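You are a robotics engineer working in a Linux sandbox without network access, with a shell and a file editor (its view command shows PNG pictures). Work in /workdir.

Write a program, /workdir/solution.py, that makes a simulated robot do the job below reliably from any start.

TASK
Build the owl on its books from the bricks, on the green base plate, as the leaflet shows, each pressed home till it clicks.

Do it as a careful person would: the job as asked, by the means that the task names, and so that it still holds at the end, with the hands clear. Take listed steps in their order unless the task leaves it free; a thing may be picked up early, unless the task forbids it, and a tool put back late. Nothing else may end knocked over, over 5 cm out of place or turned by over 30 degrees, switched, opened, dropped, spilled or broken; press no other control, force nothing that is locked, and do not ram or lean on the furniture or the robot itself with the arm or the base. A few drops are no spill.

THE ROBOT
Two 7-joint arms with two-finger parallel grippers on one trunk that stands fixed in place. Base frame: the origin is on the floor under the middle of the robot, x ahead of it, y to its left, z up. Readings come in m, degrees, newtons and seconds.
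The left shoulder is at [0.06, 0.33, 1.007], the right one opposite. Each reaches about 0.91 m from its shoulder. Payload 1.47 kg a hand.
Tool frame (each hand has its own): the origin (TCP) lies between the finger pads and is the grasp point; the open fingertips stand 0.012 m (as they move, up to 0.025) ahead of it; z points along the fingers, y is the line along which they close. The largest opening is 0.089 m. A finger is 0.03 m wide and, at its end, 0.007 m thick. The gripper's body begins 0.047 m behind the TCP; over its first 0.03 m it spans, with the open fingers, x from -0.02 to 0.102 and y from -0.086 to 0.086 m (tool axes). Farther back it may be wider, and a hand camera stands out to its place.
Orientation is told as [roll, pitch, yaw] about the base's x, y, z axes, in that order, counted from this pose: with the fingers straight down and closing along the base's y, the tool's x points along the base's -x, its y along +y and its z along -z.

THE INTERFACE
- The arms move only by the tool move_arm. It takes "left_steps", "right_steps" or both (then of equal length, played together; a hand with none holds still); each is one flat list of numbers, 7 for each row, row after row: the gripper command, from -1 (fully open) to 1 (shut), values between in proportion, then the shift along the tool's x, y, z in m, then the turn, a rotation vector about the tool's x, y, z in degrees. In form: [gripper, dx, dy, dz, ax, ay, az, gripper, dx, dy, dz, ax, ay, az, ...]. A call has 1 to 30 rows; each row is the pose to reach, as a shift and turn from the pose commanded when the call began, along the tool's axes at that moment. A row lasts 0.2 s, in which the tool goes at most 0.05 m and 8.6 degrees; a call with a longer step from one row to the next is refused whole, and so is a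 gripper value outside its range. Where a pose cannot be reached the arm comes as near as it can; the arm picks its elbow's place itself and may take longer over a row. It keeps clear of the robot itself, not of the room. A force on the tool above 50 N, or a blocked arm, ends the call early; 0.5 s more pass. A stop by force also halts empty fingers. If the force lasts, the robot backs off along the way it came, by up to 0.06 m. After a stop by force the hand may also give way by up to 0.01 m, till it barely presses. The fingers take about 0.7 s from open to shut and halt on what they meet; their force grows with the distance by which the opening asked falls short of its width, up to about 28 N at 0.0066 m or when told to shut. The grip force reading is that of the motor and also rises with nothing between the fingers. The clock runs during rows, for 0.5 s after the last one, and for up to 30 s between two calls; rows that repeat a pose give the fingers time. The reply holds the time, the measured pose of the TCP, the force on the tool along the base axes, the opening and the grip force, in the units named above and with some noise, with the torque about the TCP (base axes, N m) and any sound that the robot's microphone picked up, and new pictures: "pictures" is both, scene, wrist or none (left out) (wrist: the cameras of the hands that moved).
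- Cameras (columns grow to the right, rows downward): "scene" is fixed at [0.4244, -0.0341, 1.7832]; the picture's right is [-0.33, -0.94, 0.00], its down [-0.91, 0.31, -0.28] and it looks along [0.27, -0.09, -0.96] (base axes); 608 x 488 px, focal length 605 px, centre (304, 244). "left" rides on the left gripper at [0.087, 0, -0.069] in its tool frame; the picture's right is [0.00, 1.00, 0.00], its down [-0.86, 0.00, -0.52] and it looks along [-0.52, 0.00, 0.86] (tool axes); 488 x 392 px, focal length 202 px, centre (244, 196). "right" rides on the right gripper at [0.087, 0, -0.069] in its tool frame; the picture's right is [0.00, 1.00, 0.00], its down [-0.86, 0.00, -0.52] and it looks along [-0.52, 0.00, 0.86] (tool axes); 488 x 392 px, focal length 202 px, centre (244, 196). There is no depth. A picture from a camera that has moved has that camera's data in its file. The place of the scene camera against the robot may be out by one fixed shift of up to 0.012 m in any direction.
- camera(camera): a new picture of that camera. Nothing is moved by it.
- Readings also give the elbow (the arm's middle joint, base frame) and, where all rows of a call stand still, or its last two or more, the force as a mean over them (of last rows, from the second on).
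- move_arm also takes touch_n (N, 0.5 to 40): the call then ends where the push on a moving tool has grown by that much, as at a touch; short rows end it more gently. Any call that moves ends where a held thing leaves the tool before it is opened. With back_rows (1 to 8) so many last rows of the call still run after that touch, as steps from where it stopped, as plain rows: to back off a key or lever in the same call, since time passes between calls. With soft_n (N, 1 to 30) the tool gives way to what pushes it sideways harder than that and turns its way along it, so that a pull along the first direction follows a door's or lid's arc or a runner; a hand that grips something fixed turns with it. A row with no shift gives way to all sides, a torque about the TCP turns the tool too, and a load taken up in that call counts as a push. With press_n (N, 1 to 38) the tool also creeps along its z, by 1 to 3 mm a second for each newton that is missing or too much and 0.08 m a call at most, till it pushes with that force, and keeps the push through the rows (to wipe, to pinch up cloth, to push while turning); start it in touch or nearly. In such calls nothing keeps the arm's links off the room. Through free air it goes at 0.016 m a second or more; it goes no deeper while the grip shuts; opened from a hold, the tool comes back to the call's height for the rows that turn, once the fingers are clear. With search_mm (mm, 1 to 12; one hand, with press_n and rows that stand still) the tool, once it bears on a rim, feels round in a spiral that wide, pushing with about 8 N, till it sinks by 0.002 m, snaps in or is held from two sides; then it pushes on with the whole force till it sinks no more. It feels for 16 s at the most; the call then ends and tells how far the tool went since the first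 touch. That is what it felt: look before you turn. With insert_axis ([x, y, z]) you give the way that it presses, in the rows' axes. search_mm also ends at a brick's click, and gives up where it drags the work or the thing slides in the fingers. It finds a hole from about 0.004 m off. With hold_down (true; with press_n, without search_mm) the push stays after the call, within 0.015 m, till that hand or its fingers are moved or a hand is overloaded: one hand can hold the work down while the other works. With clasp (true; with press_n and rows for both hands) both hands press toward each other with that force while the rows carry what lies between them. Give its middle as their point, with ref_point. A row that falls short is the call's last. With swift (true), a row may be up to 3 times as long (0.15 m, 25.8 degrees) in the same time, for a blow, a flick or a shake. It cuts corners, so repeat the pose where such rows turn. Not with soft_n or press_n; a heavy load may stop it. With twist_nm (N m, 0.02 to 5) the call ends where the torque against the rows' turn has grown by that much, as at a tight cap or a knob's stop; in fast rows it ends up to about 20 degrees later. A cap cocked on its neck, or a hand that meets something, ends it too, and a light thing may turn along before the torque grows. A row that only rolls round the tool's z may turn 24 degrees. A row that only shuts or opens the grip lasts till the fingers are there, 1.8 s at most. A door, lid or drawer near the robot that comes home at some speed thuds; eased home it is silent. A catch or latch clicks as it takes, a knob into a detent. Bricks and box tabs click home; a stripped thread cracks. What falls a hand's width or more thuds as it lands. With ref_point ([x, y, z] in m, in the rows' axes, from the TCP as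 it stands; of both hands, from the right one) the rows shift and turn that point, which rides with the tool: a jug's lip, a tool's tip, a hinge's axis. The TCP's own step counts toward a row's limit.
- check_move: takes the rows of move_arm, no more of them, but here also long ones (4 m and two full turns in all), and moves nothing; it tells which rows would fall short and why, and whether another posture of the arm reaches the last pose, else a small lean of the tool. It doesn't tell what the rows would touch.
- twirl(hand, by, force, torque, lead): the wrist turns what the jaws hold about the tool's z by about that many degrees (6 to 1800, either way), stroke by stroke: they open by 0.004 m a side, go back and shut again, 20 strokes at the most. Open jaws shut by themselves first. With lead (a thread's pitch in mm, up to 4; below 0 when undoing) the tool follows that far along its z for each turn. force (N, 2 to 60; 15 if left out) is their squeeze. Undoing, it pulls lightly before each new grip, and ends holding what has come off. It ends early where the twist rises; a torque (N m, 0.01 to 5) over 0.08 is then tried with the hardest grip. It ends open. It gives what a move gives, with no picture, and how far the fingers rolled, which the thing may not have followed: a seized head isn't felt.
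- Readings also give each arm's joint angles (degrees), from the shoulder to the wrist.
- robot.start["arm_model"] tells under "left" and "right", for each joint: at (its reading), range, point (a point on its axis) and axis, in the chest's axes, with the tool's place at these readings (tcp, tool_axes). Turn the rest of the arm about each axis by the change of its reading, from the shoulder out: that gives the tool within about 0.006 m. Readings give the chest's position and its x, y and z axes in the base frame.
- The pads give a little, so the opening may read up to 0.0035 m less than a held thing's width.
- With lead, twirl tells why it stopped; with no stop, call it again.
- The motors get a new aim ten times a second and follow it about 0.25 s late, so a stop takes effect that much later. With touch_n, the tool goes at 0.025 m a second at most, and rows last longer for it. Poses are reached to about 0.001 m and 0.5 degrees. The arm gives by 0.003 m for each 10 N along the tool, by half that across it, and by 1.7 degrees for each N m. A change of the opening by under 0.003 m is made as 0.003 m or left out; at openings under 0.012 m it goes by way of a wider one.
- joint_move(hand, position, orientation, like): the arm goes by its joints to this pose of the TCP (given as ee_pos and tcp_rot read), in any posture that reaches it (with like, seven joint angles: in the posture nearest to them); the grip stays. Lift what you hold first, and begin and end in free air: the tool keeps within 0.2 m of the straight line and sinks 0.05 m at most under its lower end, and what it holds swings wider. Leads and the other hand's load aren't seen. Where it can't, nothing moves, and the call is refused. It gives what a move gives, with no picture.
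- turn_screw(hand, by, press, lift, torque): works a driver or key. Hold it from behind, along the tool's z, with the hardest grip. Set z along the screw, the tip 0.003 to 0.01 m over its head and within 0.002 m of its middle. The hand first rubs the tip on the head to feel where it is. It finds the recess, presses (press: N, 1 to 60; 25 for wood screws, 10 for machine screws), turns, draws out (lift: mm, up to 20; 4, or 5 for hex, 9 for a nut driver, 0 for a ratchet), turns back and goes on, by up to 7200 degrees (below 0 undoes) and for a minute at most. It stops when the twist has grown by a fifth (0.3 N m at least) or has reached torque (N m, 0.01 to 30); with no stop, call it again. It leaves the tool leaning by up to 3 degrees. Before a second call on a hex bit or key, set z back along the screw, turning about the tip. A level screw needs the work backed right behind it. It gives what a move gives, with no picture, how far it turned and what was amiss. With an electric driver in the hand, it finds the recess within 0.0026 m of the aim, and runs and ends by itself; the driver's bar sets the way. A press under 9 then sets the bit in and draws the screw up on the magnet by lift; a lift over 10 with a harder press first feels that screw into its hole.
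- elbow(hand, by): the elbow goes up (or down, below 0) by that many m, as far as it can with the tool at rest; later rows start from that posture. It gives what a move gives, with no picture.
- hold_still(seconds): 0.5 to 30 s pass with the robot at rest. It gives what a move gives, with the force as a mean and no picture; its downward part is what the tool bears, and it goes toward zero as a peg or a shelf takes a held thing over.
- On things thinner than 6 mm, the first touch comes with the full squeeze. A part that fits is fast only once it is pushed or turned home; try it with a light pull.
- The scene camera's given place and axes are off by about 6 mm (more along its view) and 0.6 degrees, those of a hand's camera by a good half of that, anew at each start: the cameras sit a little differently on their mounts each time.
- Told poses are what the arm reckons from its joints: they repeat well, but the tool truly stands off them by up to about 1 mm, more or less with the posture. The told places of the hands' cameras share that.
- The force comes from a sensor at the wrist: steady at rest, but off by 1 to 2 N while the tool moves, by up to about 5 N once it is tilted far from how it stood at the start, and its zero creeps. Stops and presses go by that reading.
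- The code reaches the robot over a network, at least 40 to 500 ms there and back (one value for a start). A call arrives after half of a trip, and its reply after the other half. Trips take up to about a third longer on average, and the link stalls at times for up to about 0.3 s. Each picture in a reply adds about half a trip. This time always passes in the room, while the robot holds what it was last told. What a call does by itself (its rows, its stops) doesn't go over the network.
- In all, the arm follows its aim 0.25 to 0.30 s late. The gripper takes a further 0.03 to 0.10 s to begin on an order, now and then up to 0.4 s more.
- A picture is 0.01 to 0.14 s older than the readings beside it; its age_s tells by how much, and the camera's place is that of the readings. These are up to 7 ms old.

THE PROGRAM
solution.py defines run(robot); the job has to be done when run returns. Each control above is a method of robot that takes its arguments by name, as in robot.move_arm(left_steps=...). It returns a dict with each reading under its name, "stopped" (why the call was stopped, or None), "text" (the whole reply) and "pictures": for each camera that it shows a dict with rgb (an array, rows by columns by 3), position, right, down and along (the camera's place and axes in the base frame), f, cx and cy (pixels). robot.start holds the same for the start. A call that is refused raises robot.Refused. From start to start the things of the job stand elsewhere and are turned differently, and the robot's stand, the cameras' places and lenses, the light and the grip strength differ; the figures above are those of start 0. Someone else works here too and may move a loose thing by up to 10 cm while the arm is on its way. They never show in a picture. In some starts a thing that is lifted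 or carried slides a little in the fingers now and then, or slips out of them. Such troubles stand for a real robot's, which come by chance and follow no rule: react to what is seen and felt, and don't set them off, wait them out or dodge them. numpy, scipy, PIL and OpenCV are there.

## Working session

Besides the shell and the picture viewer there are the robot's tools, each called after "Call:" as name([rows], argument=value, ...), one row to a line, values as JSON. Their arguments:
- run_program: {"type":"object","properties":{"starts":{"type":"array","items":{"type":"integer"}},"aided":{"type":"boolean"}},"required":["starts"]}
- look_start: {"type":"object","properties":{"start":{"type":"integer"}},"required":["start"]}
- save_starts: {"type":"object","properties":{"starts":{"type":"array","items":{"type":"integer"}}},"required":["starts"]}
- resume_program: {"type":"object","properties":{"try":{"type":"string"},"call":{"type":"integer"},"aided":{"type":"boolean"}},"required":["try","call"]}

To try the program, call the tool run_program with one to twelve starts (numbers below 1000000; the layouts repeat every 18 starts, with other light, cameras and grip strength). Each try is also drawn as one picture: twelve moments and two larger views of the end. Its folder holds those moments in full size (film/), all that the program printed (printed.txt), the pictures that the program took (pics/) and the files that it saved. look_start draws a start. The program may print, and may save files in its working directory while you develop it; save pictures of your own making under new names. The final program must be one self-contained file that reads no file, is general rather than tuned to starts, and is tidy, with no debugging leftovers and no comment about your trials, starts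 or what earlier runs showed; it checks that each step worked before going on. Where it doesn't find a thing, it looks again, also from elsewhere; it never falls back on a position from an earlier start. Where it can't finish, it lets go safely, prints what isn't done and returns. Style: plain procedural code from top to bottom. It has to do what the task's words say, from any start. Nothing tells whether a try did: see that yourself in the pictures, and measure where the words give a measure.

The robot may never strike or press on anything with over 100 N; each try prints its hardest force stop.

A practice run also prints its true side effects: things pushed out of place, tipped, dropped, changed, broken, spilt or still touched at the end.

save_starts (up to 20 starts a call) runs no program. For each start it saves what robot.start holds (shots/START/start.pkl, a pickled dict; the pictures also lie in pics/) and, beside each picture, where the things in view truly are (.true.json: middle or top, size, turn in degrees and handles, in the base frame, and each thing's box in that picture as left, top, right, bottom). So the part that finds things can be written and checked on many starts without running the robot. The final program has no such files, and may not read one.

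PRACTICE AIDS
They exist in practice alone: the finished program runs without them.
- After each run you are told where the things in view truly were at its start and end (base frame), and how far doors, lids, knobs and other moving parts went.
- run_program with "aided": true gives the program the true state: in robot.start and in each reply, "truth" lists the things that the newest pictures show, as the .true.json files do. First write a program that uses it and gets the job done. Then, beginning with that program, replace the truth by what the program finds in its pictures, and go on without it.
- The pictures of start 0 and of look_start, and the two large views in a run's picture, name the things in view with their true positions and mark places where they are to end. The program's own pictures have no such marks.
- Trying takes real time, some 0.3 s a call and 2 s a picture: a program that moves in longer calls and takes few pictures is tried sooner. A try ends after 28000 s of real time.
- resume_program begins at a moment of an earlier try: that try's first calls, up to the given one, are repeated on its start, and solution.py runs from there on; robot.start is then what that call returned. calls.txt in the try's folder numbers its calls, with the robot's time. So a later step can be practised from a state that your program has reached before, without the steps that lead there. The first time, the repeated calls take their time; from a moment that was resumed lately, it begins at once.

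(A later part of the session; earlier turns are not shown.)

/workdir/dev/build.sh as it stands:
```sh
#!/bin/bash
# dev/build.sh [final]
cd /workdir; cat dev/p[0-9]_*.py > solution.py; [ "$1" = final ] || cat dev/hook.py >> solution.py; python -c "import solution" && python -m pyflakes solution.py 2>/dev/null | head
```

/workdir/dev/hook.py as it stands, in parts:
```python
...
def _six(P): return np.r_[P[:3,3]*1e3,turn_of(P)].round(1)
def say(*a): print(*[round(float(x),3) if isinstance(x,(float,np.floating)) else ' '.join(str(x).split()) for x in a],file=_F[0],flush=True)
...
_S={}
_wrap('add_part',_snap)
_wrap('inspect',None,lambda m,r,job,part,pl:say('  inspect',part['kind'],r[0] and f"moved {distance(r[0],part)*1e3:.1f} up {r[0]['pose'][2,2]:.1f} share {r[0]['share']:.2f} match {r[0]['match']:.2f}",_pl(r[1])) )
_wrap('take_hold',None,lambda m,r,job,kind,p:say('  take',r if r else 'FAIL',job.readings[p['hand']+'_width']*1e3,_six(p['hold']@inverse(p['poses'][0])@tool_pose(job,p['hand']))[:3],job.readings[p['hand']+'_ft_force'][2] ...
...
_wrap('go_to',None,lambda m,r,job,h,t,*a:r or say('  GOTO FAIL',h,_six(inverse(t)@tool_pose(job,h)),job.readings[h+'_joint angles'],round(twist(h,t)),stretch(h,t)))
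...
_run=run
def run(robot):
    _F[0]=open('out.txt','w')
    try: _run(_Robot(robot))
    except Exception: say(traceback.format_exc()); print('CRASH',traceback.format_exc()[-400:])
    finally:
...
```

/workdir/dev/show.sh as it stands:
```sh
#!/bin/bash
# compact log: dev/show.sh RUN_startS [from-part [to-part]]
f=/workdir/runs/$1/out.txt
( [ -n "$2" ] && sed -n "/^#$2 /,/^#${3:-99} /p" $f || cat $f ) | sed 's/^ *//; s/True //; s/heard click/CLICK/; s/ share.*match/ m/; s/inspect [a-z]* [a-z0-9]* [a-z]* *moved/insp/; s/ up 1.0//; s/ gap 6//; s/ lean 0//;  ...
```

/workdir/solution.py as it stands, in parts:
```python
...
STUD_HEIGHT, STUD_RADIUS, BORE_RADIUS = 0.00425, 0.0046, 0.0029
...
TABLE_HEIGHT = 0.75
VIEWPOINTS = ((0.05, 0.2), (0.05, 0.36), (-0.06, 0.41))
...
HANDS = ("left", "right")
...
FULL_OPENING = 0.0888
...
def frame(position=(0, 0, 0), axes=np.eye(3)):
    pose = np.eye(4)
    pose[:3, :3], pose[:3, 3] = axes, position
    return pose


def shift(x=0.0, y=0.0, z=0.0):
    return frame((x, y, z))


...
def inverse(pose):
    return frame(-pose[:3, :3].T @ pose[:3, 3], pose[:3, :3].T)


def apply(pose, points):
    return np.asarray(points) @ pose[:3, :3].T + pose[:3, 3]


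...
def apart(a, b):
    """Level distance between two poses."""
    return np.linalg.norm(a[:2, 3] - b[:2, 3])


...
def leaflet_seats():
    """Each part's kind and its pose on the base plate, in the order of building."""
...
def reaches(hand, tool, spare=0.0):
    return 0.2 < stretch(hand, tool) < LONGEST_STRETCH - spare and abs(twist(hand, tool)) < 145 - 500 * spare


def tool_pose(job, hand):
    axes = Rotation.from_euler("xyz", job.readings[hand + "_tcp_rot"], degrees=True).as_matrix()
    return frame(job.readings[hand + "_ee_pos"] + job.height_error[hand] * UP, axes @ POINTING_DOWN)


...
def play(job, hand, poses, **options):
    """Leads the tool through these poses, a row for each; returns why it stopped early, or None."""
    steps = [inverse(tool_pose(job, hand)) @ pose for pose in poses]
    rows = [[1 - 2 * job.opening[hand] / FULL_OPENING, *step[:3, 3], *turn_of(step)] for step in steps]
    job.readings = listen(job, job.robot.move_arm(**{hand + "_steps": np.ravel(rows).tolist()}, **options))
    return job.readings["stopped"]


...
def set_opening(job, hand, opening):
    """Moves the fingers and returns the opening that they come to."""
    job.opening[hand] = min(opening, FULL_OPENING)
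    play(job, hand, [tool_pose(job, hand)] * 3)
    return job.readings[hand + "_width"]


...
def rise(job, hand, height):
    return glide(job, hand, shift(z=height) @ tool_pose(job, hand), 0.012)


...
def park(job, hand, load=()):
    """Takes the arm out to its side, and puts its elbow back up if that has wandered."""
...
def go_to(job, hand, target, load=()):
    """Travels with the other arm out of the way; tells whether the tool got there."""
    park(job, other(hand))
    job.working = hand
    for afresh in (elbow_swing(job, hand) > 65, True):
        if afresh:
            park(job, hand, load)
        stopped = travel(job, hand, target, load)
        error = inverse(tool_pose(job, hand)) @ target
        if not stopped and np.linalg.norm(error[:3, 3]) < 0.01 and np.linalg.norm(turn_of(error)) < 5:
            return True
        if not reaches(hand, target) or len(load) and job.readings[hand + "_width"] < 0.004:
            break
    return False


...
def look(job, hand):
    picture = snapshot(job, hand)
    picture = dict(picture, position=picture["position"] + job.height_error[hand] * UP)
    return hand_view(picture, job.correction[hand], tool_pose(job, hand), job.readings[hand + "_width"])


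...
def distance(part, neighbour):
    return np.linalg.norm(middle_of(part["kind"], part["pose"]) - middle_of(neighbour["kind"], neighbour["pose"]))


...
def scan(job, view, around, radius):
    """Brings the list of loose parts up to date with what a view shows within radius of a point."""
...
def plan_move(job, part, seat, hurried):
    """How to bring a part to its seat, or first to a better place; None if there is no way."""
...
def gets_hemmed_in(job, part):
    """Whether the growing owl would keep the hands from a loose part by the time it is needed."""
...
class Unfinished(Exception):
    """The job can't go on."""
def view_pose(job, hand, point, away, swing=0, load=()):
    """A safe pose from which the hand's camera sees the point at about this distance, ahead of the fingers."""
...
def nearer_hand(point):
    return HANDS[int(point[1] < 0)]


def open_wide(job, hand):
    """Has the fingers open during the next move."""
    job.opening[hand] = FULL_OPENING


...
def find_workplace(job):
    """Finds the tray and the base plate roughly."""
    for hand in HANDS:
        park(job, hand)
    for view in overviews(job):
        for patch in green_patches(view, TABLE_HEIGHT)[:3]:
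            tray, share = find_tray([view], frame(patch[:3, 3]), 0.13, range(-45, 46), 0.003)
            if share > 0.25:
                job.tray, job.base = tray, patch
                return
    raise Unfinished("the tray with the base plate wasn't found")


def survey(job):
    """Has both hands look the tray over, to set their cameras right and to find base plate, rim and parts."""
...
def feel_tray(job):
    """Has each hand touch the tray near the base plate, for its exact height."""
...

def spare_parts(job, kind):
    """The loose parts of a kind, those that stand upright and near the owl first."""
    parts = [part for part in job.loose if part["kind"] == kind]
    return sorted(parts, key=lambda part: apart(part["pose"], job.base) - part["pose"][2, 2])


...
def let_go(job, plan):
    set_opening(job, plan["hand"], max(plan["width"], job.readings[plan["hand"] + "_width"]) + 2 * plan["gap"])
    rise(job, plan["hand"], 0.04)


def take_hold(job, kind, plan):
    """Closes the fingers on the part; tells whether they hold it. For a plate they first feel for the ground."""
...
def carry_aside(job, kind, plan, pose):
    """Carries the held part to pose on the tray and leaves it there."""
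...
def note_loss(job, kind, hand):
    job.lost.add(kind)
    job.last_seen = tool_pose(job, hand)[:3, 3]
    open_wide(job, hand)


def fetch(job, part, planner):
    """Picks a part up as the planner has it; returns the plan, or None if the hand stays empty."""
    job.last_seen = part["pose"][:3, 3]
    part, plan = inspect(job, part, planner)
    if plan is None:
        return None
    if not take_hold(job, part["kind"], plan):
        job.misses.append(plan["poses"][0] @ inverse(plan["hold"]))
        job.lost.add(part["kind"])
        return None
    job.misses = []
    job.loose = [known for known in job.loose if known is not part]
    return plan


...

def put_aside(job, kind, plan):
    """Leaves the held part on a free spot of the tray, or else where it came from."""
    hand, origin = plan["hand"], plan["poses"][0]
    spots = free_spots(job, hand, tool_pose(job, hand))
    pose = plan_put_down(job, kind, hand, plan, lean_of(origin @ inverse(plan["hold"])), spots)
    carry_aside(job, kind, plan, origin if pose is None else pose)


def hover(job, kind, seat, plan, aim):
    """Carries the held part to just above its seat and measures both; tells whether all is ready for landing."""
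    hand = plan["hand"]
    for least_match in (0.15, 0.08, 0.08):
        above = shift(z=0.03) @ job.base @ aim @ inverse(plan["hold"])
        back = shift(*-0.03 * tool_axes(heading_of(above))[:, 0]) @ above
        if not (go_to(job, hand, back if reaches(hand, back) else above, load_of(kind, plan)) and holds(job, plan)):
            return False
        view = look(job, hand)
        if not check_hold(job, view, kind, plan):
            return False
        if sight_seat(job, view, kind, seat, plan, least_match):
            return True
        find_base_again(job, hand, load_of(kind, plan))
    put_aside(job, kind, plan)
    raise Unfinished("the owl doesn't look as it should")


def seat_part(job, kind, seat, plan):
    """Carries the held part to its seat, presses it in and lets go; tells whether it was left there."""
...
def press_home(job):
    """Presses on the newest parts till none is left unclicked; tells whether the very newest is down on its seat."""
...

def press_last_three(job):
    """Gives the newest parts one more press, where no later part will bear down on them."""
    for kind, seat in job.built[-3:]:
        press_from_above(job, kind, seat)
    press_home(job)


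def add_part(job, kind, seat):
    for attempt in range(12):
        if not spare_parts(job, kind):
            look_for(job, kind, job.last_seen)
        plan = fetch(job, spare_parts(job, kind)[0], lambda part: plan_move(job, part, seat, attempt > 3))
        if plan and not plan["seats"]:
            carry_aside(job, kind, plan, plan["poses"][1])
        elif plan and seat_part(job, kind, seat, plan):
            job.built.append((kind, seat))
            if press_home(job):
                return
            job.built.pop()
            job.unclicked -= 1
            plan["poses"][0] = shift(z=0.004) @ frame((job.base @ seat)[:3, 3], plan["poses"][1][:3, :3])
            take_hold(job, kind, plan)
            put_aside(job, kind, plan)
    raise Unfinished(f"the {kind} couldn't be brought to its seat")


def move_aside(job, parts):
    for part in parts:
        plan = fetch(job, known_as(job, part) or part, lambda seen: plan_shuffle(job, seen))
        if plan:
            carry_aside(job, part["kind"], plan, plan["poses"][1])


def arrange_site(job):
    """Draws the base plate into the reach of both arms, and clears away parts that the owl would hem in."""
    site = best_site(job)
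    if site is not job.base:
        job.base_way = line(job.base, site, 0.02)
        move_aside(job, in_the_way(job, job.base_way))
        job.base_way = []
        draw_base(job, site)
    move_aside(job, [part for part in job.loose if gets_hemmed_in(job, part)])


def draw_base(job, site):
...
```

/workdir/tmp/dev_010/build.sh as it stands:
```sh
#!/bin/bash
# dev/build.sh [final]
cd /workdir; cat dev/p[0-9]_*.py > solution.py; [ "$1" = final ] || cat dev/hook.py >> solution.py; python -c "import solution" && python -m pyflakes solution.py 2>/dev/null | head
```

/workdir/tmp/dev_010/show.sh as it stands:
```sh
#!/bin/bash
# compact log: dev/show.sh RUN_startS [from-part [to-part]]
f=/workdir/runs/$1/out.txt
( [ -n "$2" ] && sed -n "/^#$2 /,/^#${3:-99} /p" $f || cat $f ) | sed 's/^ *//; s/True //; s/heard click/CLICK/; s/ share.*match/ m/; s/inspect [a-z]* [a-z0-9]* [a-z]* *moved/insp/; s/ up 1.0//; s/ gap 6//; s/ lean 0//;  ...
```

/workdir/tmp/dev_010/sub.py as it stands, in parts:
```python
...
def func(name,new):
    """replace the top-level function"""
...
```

```bash
cd /workdir; cat > tmp/e.py <<'E'
import sys; sys.path.insert(0,'dev'); from sub import *
sub('if not reaches(hand, target) or len(load) and job.readings[hand + "_width"] < 0.004:','if not reaches(hand, target) or stopped and len(load):')
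sub('''    put_aside(job, kind, plan)
    raise Unfinished("the owl''','''    raise Unfinished("the owl''')
sub('''    job.misses = []
''','''    job.held, job.misses = (part["kind"], plan), []
''')
sub('''    rise(job, plan["hand"], 0.04)
''','''    job.held = None
    rise(job, plan["hand"], 0.04)
''')
sub('''    job.last_seen = tool_pose(job, hand)[:3, 3]
''','''    job.held, job.last_seen = None, tool_pose(job, hand)[:3, 3]
''')
func('spare_parts','''
def spare_parts(job, kind):
    """The loose parts of a kind, those near the owl first."""
    return sorted((part for part in job.loose if part["kind"] == kind), key=lambda part: apart(part["pose"], job.base))
''')
func('look_for','''
def look_for(job, kind, count):
    """Looks around, from where such a part was last seen outward, till so many of this kind have turned up."""
    job.lost.add(kind)
    near = job.last_seen
    points = [apply(job.tray, [x, y * side, 0]) for x, y in VIEWPOINTS + ((-0.05, 0.05), (0.05, 0.48)) for side in (1, -1)]
    points.sort(key=lambda point: np.linalg.norm(point - near))
    similar = sorted((part for part in job.loose if kind in part["votes"] and part["kind"] != kind),
                     key=lambda part: part["votes"][kind] / max(part["votes"].values()), reverse=True)
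    stops = [(near, 0.24, swing) for swing in (0, 70, -70)] + [(part["pose"][:3, 3], 0.17, 0) for part in similar[:2]]
    for point, away, swing in stops + [(point, 0.25, swing) for swing in (35, -35) for point in points]:
        hand = nearer_hand(point)
        open_wide(job, hand)
        go_to(job, hand, view_pose(job, hand, np.append(point[:2], job.tray[2, 3]), away, swing))
        view = look(job, hand)
        scan(job, view, view["camera"][:3, 3], 0.28)
        if len(spare_parts(job, kind)) >= count:
            return
    if not spare_parts(job, kind):
        raise Unfinished(f"no {kind} was found")
''')
func('add_part','''
def add_part(job, kind, seat):
    """Finds a part of this kind and builds it in, trying again in other ways where a step fails."""
    for attempt in range(14):
        if job.built and apart(job.site, job.base) > 0.025:
            arrange_site(job)
        count = [name for name, _ in leaflet_seats()[len(job.built):]].count(kind) if kind in job.lost else 1
        if len(spare_parts(job, kind)) < count:
            look_for(job, kind, count)
        part = spare_parts(job, kind)[0]
        plan = fetch(job, part, lambda seen: plan_move(job, seen, seat, attempt > 4))
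        if plan is None and attempt > 2:
            neighbours = [known for known in job.loose if 0.02 < distance(known, part) < 0.08]
            move_aside(job, sorted(neighbours, key=lambda known: distance(known, part))[:1])
        elif plan and not plan["seats"]:
            carry_aside(job, kind, plan, plan["poses"][1])
        elif plan and seat_part(job, kind, seat, plan):
            job.built.append((kind, seat))
            if press_home(job):
                return
            take_back(job, plan)
    raise Unfinished(f"the {kind} couldn't be brought to its seat")
''')
sub('''def press_last_three(job):''','''def take_back(job, plan):
    """Takes the newest part, which only rests on the studs, off the owl again."""
    kind, seat = job.built.pop()
    job.unclicked -= 1
    plan["poses"][0] = shift(z=STUD_HEIGHT) @ frame((job.base @ seat)[:3, 3], plan["poses"][1][:3, :3])
    take_hold(job, kind, plan)
    put_aside(job, kind, plan)


def press_last_three(job):''')
sub('''    move_aside(job, [part for part in job.loose if gets_hemmed_in(job, part)])
''','''    move_aside(job, [part for part in job.loose if gets_hemmed_in(job, part)])
    job.site = job.base
''')
func('run','''
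def run(robot):
    job = SimpleNamespace(
        robot=robot, readings=robot.start, working=None, held=None, misses=[],
        opening=dict.fromkeys(HANDS, FULL_OPENING), correction=dict.fromkeys(HANDS, np.eye(4)),
        height_error=dict.fromkeys(HANDS, 0.0), tray=shift(1.5, 0, TABLE_HEIGHT), level_known=False,
        base=None, site=np.eye(4), base_way=[], built=[], unclicked=0, loose=[], lost=set(), last_seen=None)
    seats = leaflet_seats()
    try:
        find_workplace(job)
        survey(job)
        feel_tray(job)
        for kind, seat in seats:
            add_part(job, kind, seat)
            if kind in ("brown slope", "brown round brick") and job.built[-2][0] == kind:
                press_last_three(job)
        print("Not finished: all parts are on, but not every click was heard." if job.unclicked else "The owl is built.")
    except (Unfinished, robot.Refused) as trouble:
        print(f"Not finished: {trouble}. Still to go on: {', '.join(kind for kind, _ in seats[len(job.built):])}.")
        if job.held:
            put_aside(job, *job.held)
    for hand in HANDS:
        open_wide(job, hand)
        park(job, hand)
''')
sub('job.tray, job.base = tray, patch','job.tray, job.base, job.last_seen = tray, patch, patch[:3, 3]')
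sub('''    for hand in HANDS:
        open_wide(job, hand)
        park(job, hand)''','''    for hand in HANDS:
        park(job, hand)''')
sub("_run=run\n",'''DROPS=0
_D={'done':set()}
_travel,_follow=travel,follow
def travel(job,hand,target,load=()):
    global follow
    if 'rng' not in _D:
        _D['rng']=np.random.default_rng(int(abs(job.robot.start['left_ee_pos'][0])*1e4)+DROPS); _D['at']=set(_D['rng'].choice(20,DROPS,replace=False).tolist())
    n=len(job.built)
    if len(load) and n in _D['at']-_D['done'] and apart(target,job.base)<0.1:
        _D['done'].add(n)
        def follow(job,hand,poses,**k):
            m=max(3,int(len(poses)*_D['rng'].uniform(0.3,1.0))); _follow(job,hand,poses[:m-1])
            job.opening[hand]=job.readings[hand+'_width']+0.008; play(job,hand,(poses[m-1:m+3]+poses[-1:]*3)[:4] if m+3>=len(poses) else poses[m-1:m+3]); say('  DROP',_six(inverse(job.base)@tool_pose(job,hand))[:3]); set_opening(job,hand,0.0); return 'left'
        try: return _travel(job,hand,target,load)
        finally: follow=_follow
    return _travel(job,hand,target,load)
_run=run
''')
sub("up {r[0]['pose'][2,2]:.1f}","up {r[0]['pose'][2,2]:.2f} z {(r[0]['pose']-job.tray)[2,3]*1e3:.0f}")
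E
python tmp/e.py; sed -i 's/ s\/ up 1.0\/\/;/ s\/ up 1.00 z -\\?0\/\/;/' dev/show.sh; sed -i 's/^DROPS=0/DROPS=6/' dev/hook.py; dev/build.sh; grep -n "def plan_put_down" -A3 solution.py | head -3; python -m pyflakes solution.py 2>&1 | head -3
```

```text
1121:def plan_put_down(job, kind, hand, grasp, lean, spots, spared=None):
1122-    """A pose on the tray at which the hand, leaning like this, can leave the part that it holds."""
1123-    for spot in spots:
python3.13: No module named pyflakes
```

```bash
cd /workdir && cat dev/hook.py && cat dev/build.sh && wc -l dev/*.py solution.py
```

```text
# ======== dev hook
import pickle, time, traceback, functools
np.set_printoptions(suppress=True,precision=2,linewidth=200)
_F=[None]; _LOG=[]; _J=[None]; _T0=time.time(); _N=[0]
def _six(P): return np.r_[P[:3,3]*1e3,turn_of(P)].round(1)
def say(*a): print(*[round(float(x),3) if isinstance(x,(float,np.floating)) else ' '.join(str(x).split()) for x in a],file=_F[0],flush=True)
def _state(job): return {k:v for k,v in vars(job).items() if k not in('robot','readings')}
class _Robot:
    def __init__(s,r): s.r=r; s.start=r.start; s.Refused=r.Refused
    def __getattr__(s,n):
        def f(**k):
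            r=getattr(s.r,n)(**k); _N[0]+=1
            if r.get('heard') : say('    heard',r['heard'],*(['in']+[f.name for f in traceback.extract_stack()[-7:-1] if f.name not in('w','play','follow','glide')][-2:] if r['heard']!='click' or n=='camera' else []))
            if n=='camera':
                job=_J[0]; h=k['camera']; pic=dict(r['pictures'][h])
                _LOG.append(pickle.loads(pickle.dumps(dict(tag=f"{traceback.extract_stack()[-3].name} b{len(job.built)}",call=_N[0],hand=h,pic=pic,truth=r.get('truth'),job=_state(job),read={a:b for a,b in job.readings.items() if a not in('pictures','truth','text')})))); say('  pic',len(_LOG)-1,'call',_N[0])
            else:
                if n=='joint_move': say('  jm')
                if r.get('stopped') and not k.get('touch_n'): say('    STOP',r['stopped'][:150])
            return r
        return f
def _wrap(name,before=None,after=None):
    g=globals()
    if name not in g: return
    f=g[name]
    @functools.wraps(f)
    def w(job,*a,**k):
        _J[0]=job; m=before and before(job,*a); r=f(job,*a,**k)
        if after: after(m,r,job,*a)
        return r
    g[name]=w
def _pl(p):
    if not p: return None
    t=p['poses'][0]@inverse(p['hold'])
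    return f"{p['hand']} lean {lean_of(t):.0f} tw {twist(p['hand'],t):.0f} w {p['width']*1e3:.0f} gap {p['gap']*1e3:.0f} cost {p['cost']:.1f}/{p['total']:.1f} seats {p.get('seats')} at {t[:2,3].round(3).tolist()}"
_wrap('find_workplace')
_wrap('feel_tray',None,lambda m,r,job:say('floor',job.tray[2,3]*1e3,job.height_error['left']*1e3))
_wrap('land',None,lambda m,r,job,*a:r or say('  LAND FAIL'))
_wrap('survey',None,lambda m,r,job:say('survey base',_six(job.base),'tray',_six(job.tray),len(job.loose),'odd',{k:n for k in KINDS if (n:=sum(p['kind']==k for p in job.loose)-sum(q==k for q,_ in leaflet_seats()))}))
def _snap(job,kind,seat):
    say(f'#{len(job.built)}',kind,'UNCLICKED '*job.unclicked+'call',_N[0],'t',round(time.time()-_T0)); _S[_N[0]]=pickle.dumps(_state(job))
_S={}
_wrap('add_part',_snap)
_wrap('inspect',None,lambda m,r,job,part,pl:say('  inspect',part['kind'],r[0] and f"moved {distance(r[0],part)*1e3:.1f} up {r[0]['pose'][2,2]:.2f} z {(r[0]['pose']-job.tray)[2,3]*1e3:.0f} share {r[0]['share']:.2f} match {r[0]['match']:.2f}",_pl(r[1])) )
_wrap('take_hold',None,lambda m,r,job,kind,p:say('  take',r if r else 'FAIL',job.readings[p['hand']+'_width']*1e3,_six(p['hold']@inverse(p['poses'][0])@tool_pose(job,p['hand']))[:3],job.readings[p['hand']+'_ft_force'][2]))
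_wrap('check_hold',lambda job,v,k,p:p['hold'],lambda m,r,job,v,k,p:say('  hold' if r else '  TIPPED',_G['m'],((p['hold']-m)[:3,3]*1e3).round(1),turn_of(p['hold']@inverse(m)).round(1)))
_G={}
_wrap('green_overlap',None,lambda m,r,job,v:_G.update(ov=r))
_f=fit
def fit(*a,**k): r=_f(*a,**k); _G['m']=r[1]; return r
_wrap('sight_seat',lambda job,*a:job.base,lambda m,r,job,v,k,s,p,*a:say('  sight',r if r else 'FAIL',_G['m'],_G.get('ov'),_six(inverse(m@s)@job.base@s)))
_wrap('search_base',None,lambda m,r,job,v,*a:say('  search_base',r if r else 'FAIL',_G.get('m'),_G.get('ov'),_six(job.base)))
_wrap('press_in',lambda job,h,t,*a:_G.update(t=t))
_wrap('press_from_above',lambda job,k,s:(say('  TOP PRESS' if job.unclicked else 'top',k,job.unclicked),_G.update(t=shift(z=KINDS[k][4]+STUD_HEIGHT+tip_length(0))@job.base@s)))
def _rel(job,h): return ((tool_pose(job,h)-_G['t'])[:3,3]@tool_axes(heading_of(tool_pose(job,h)))*[1e3,1e3,-1e3]).round(1)
_wrap('push',lambda job,h,*a:_rel(job,h),lambda m,r,job,h,F,poses:F!=2.5 and say('    push',F,m if F in(3,4) else '',_rel(job,h) if F<=4 else _rel(job,h)[2],round(job.readings[h+'_ft_force'][2])))
_wrap('go_to',None,lambda m,r,job,h,t,*a:r or say('  GOTO FAIL',h,_six(inverse(t)@tool_pose(job,h)),job.readings[h+'_joint angles'],round(twist(h,t)),stretch(h,t)))
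for _n in('look_for','note_loss','draw_base','move_aside','carry_aside','put_aside','find_base_again'): _wrap(_n,lambda job,*a,_n=_n:say(' ',_n.upper(),len(a[0]) if _n=='move_aside' else ''))
DROPS=6
_D={'done':set()}
_travel,_follow=travel,follow
def travel(job,hand,target,load=()):
    global follow
    if 'rng' not in _D:
        _D['rng']=np.random.default_rng(int(abs(job.robot.start['left_ee_pos'][0])*1e4)+DROPS); _D['at']=set(_D['rng'].choice(20,DROPS,replace=False).tolist())
    n=len(job.built)
    if len(load) and n in _D['at']-_D['done'] and apart(target,job.base)<0.1:
        _D['done'].add(n)
        def follow(job,hand,poses,**k):
            m=max(3,int(len(poses)*_D['rng'].uniform(0.3,1.0))); _follow(job,hand,poses[:m-1])
            job.opening[hand]=job.readings[hand+'_width']+0.008; play(job,hand,(poses[m-1:m+3]+poses[-1:]*3)[:4] if m+3>=len(poses) else poses[m-1:m+3]); say('  DROP',_six(inverse(job.base)@tool_pose(job,hand))[:3]); set_opening(job,hand,0.0); return 'left'
        try: return _travel(job,hand,target,load)
        finally: follow=_follow
    return _travel(job,hand,target,load)
_run=run
def run(robot):
    _F[0]=open('out.txt','w')
    try: _run(_Robot(robot))
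    except Exception: say(traceback.format_exc()); print('CRASH',traceback.format_exc()[-400:])
    finally:
        say('END built',len(_J[0].built),'unclicked',_J[0].unclicked,'calls',_N[0],'t',round(time.time()-_T0)); pickle.dump(_LOG,open('log.pkl','wb')); pickle.dump(_S,open('states.pkl','wb'))
#!/bin/bash
# dev/build.sh [final]
cd /workdir; cat dev/p[0-9]_*.py > solution.py; [ "$1" = final ] || cat dev/hook.py >> solution.py; python -c "import solution" && python -m pyflakes solution.py 2>/dev/null | head
     5 dev/build_exp.py
    55 dev/collect.py
    59 dev/exp1.py
    77 dev/exp2.py
    83 dev/hook.py
    40 dev/lib0.py
    12 dev/mont.py
   210 dev/p1_model.py
   192 dev/p2_fit.py
   199 dev/p3_arm.py
    80 dev/p4_see.py
   321 dev/p5_find.py
   230 dev/p6_plan.py
   495 dev/p7_act.py
    15 dev/stat.py
    14 dev/sub.py
    32 dev/util.py
  1810 solution.py
  3929 total
```

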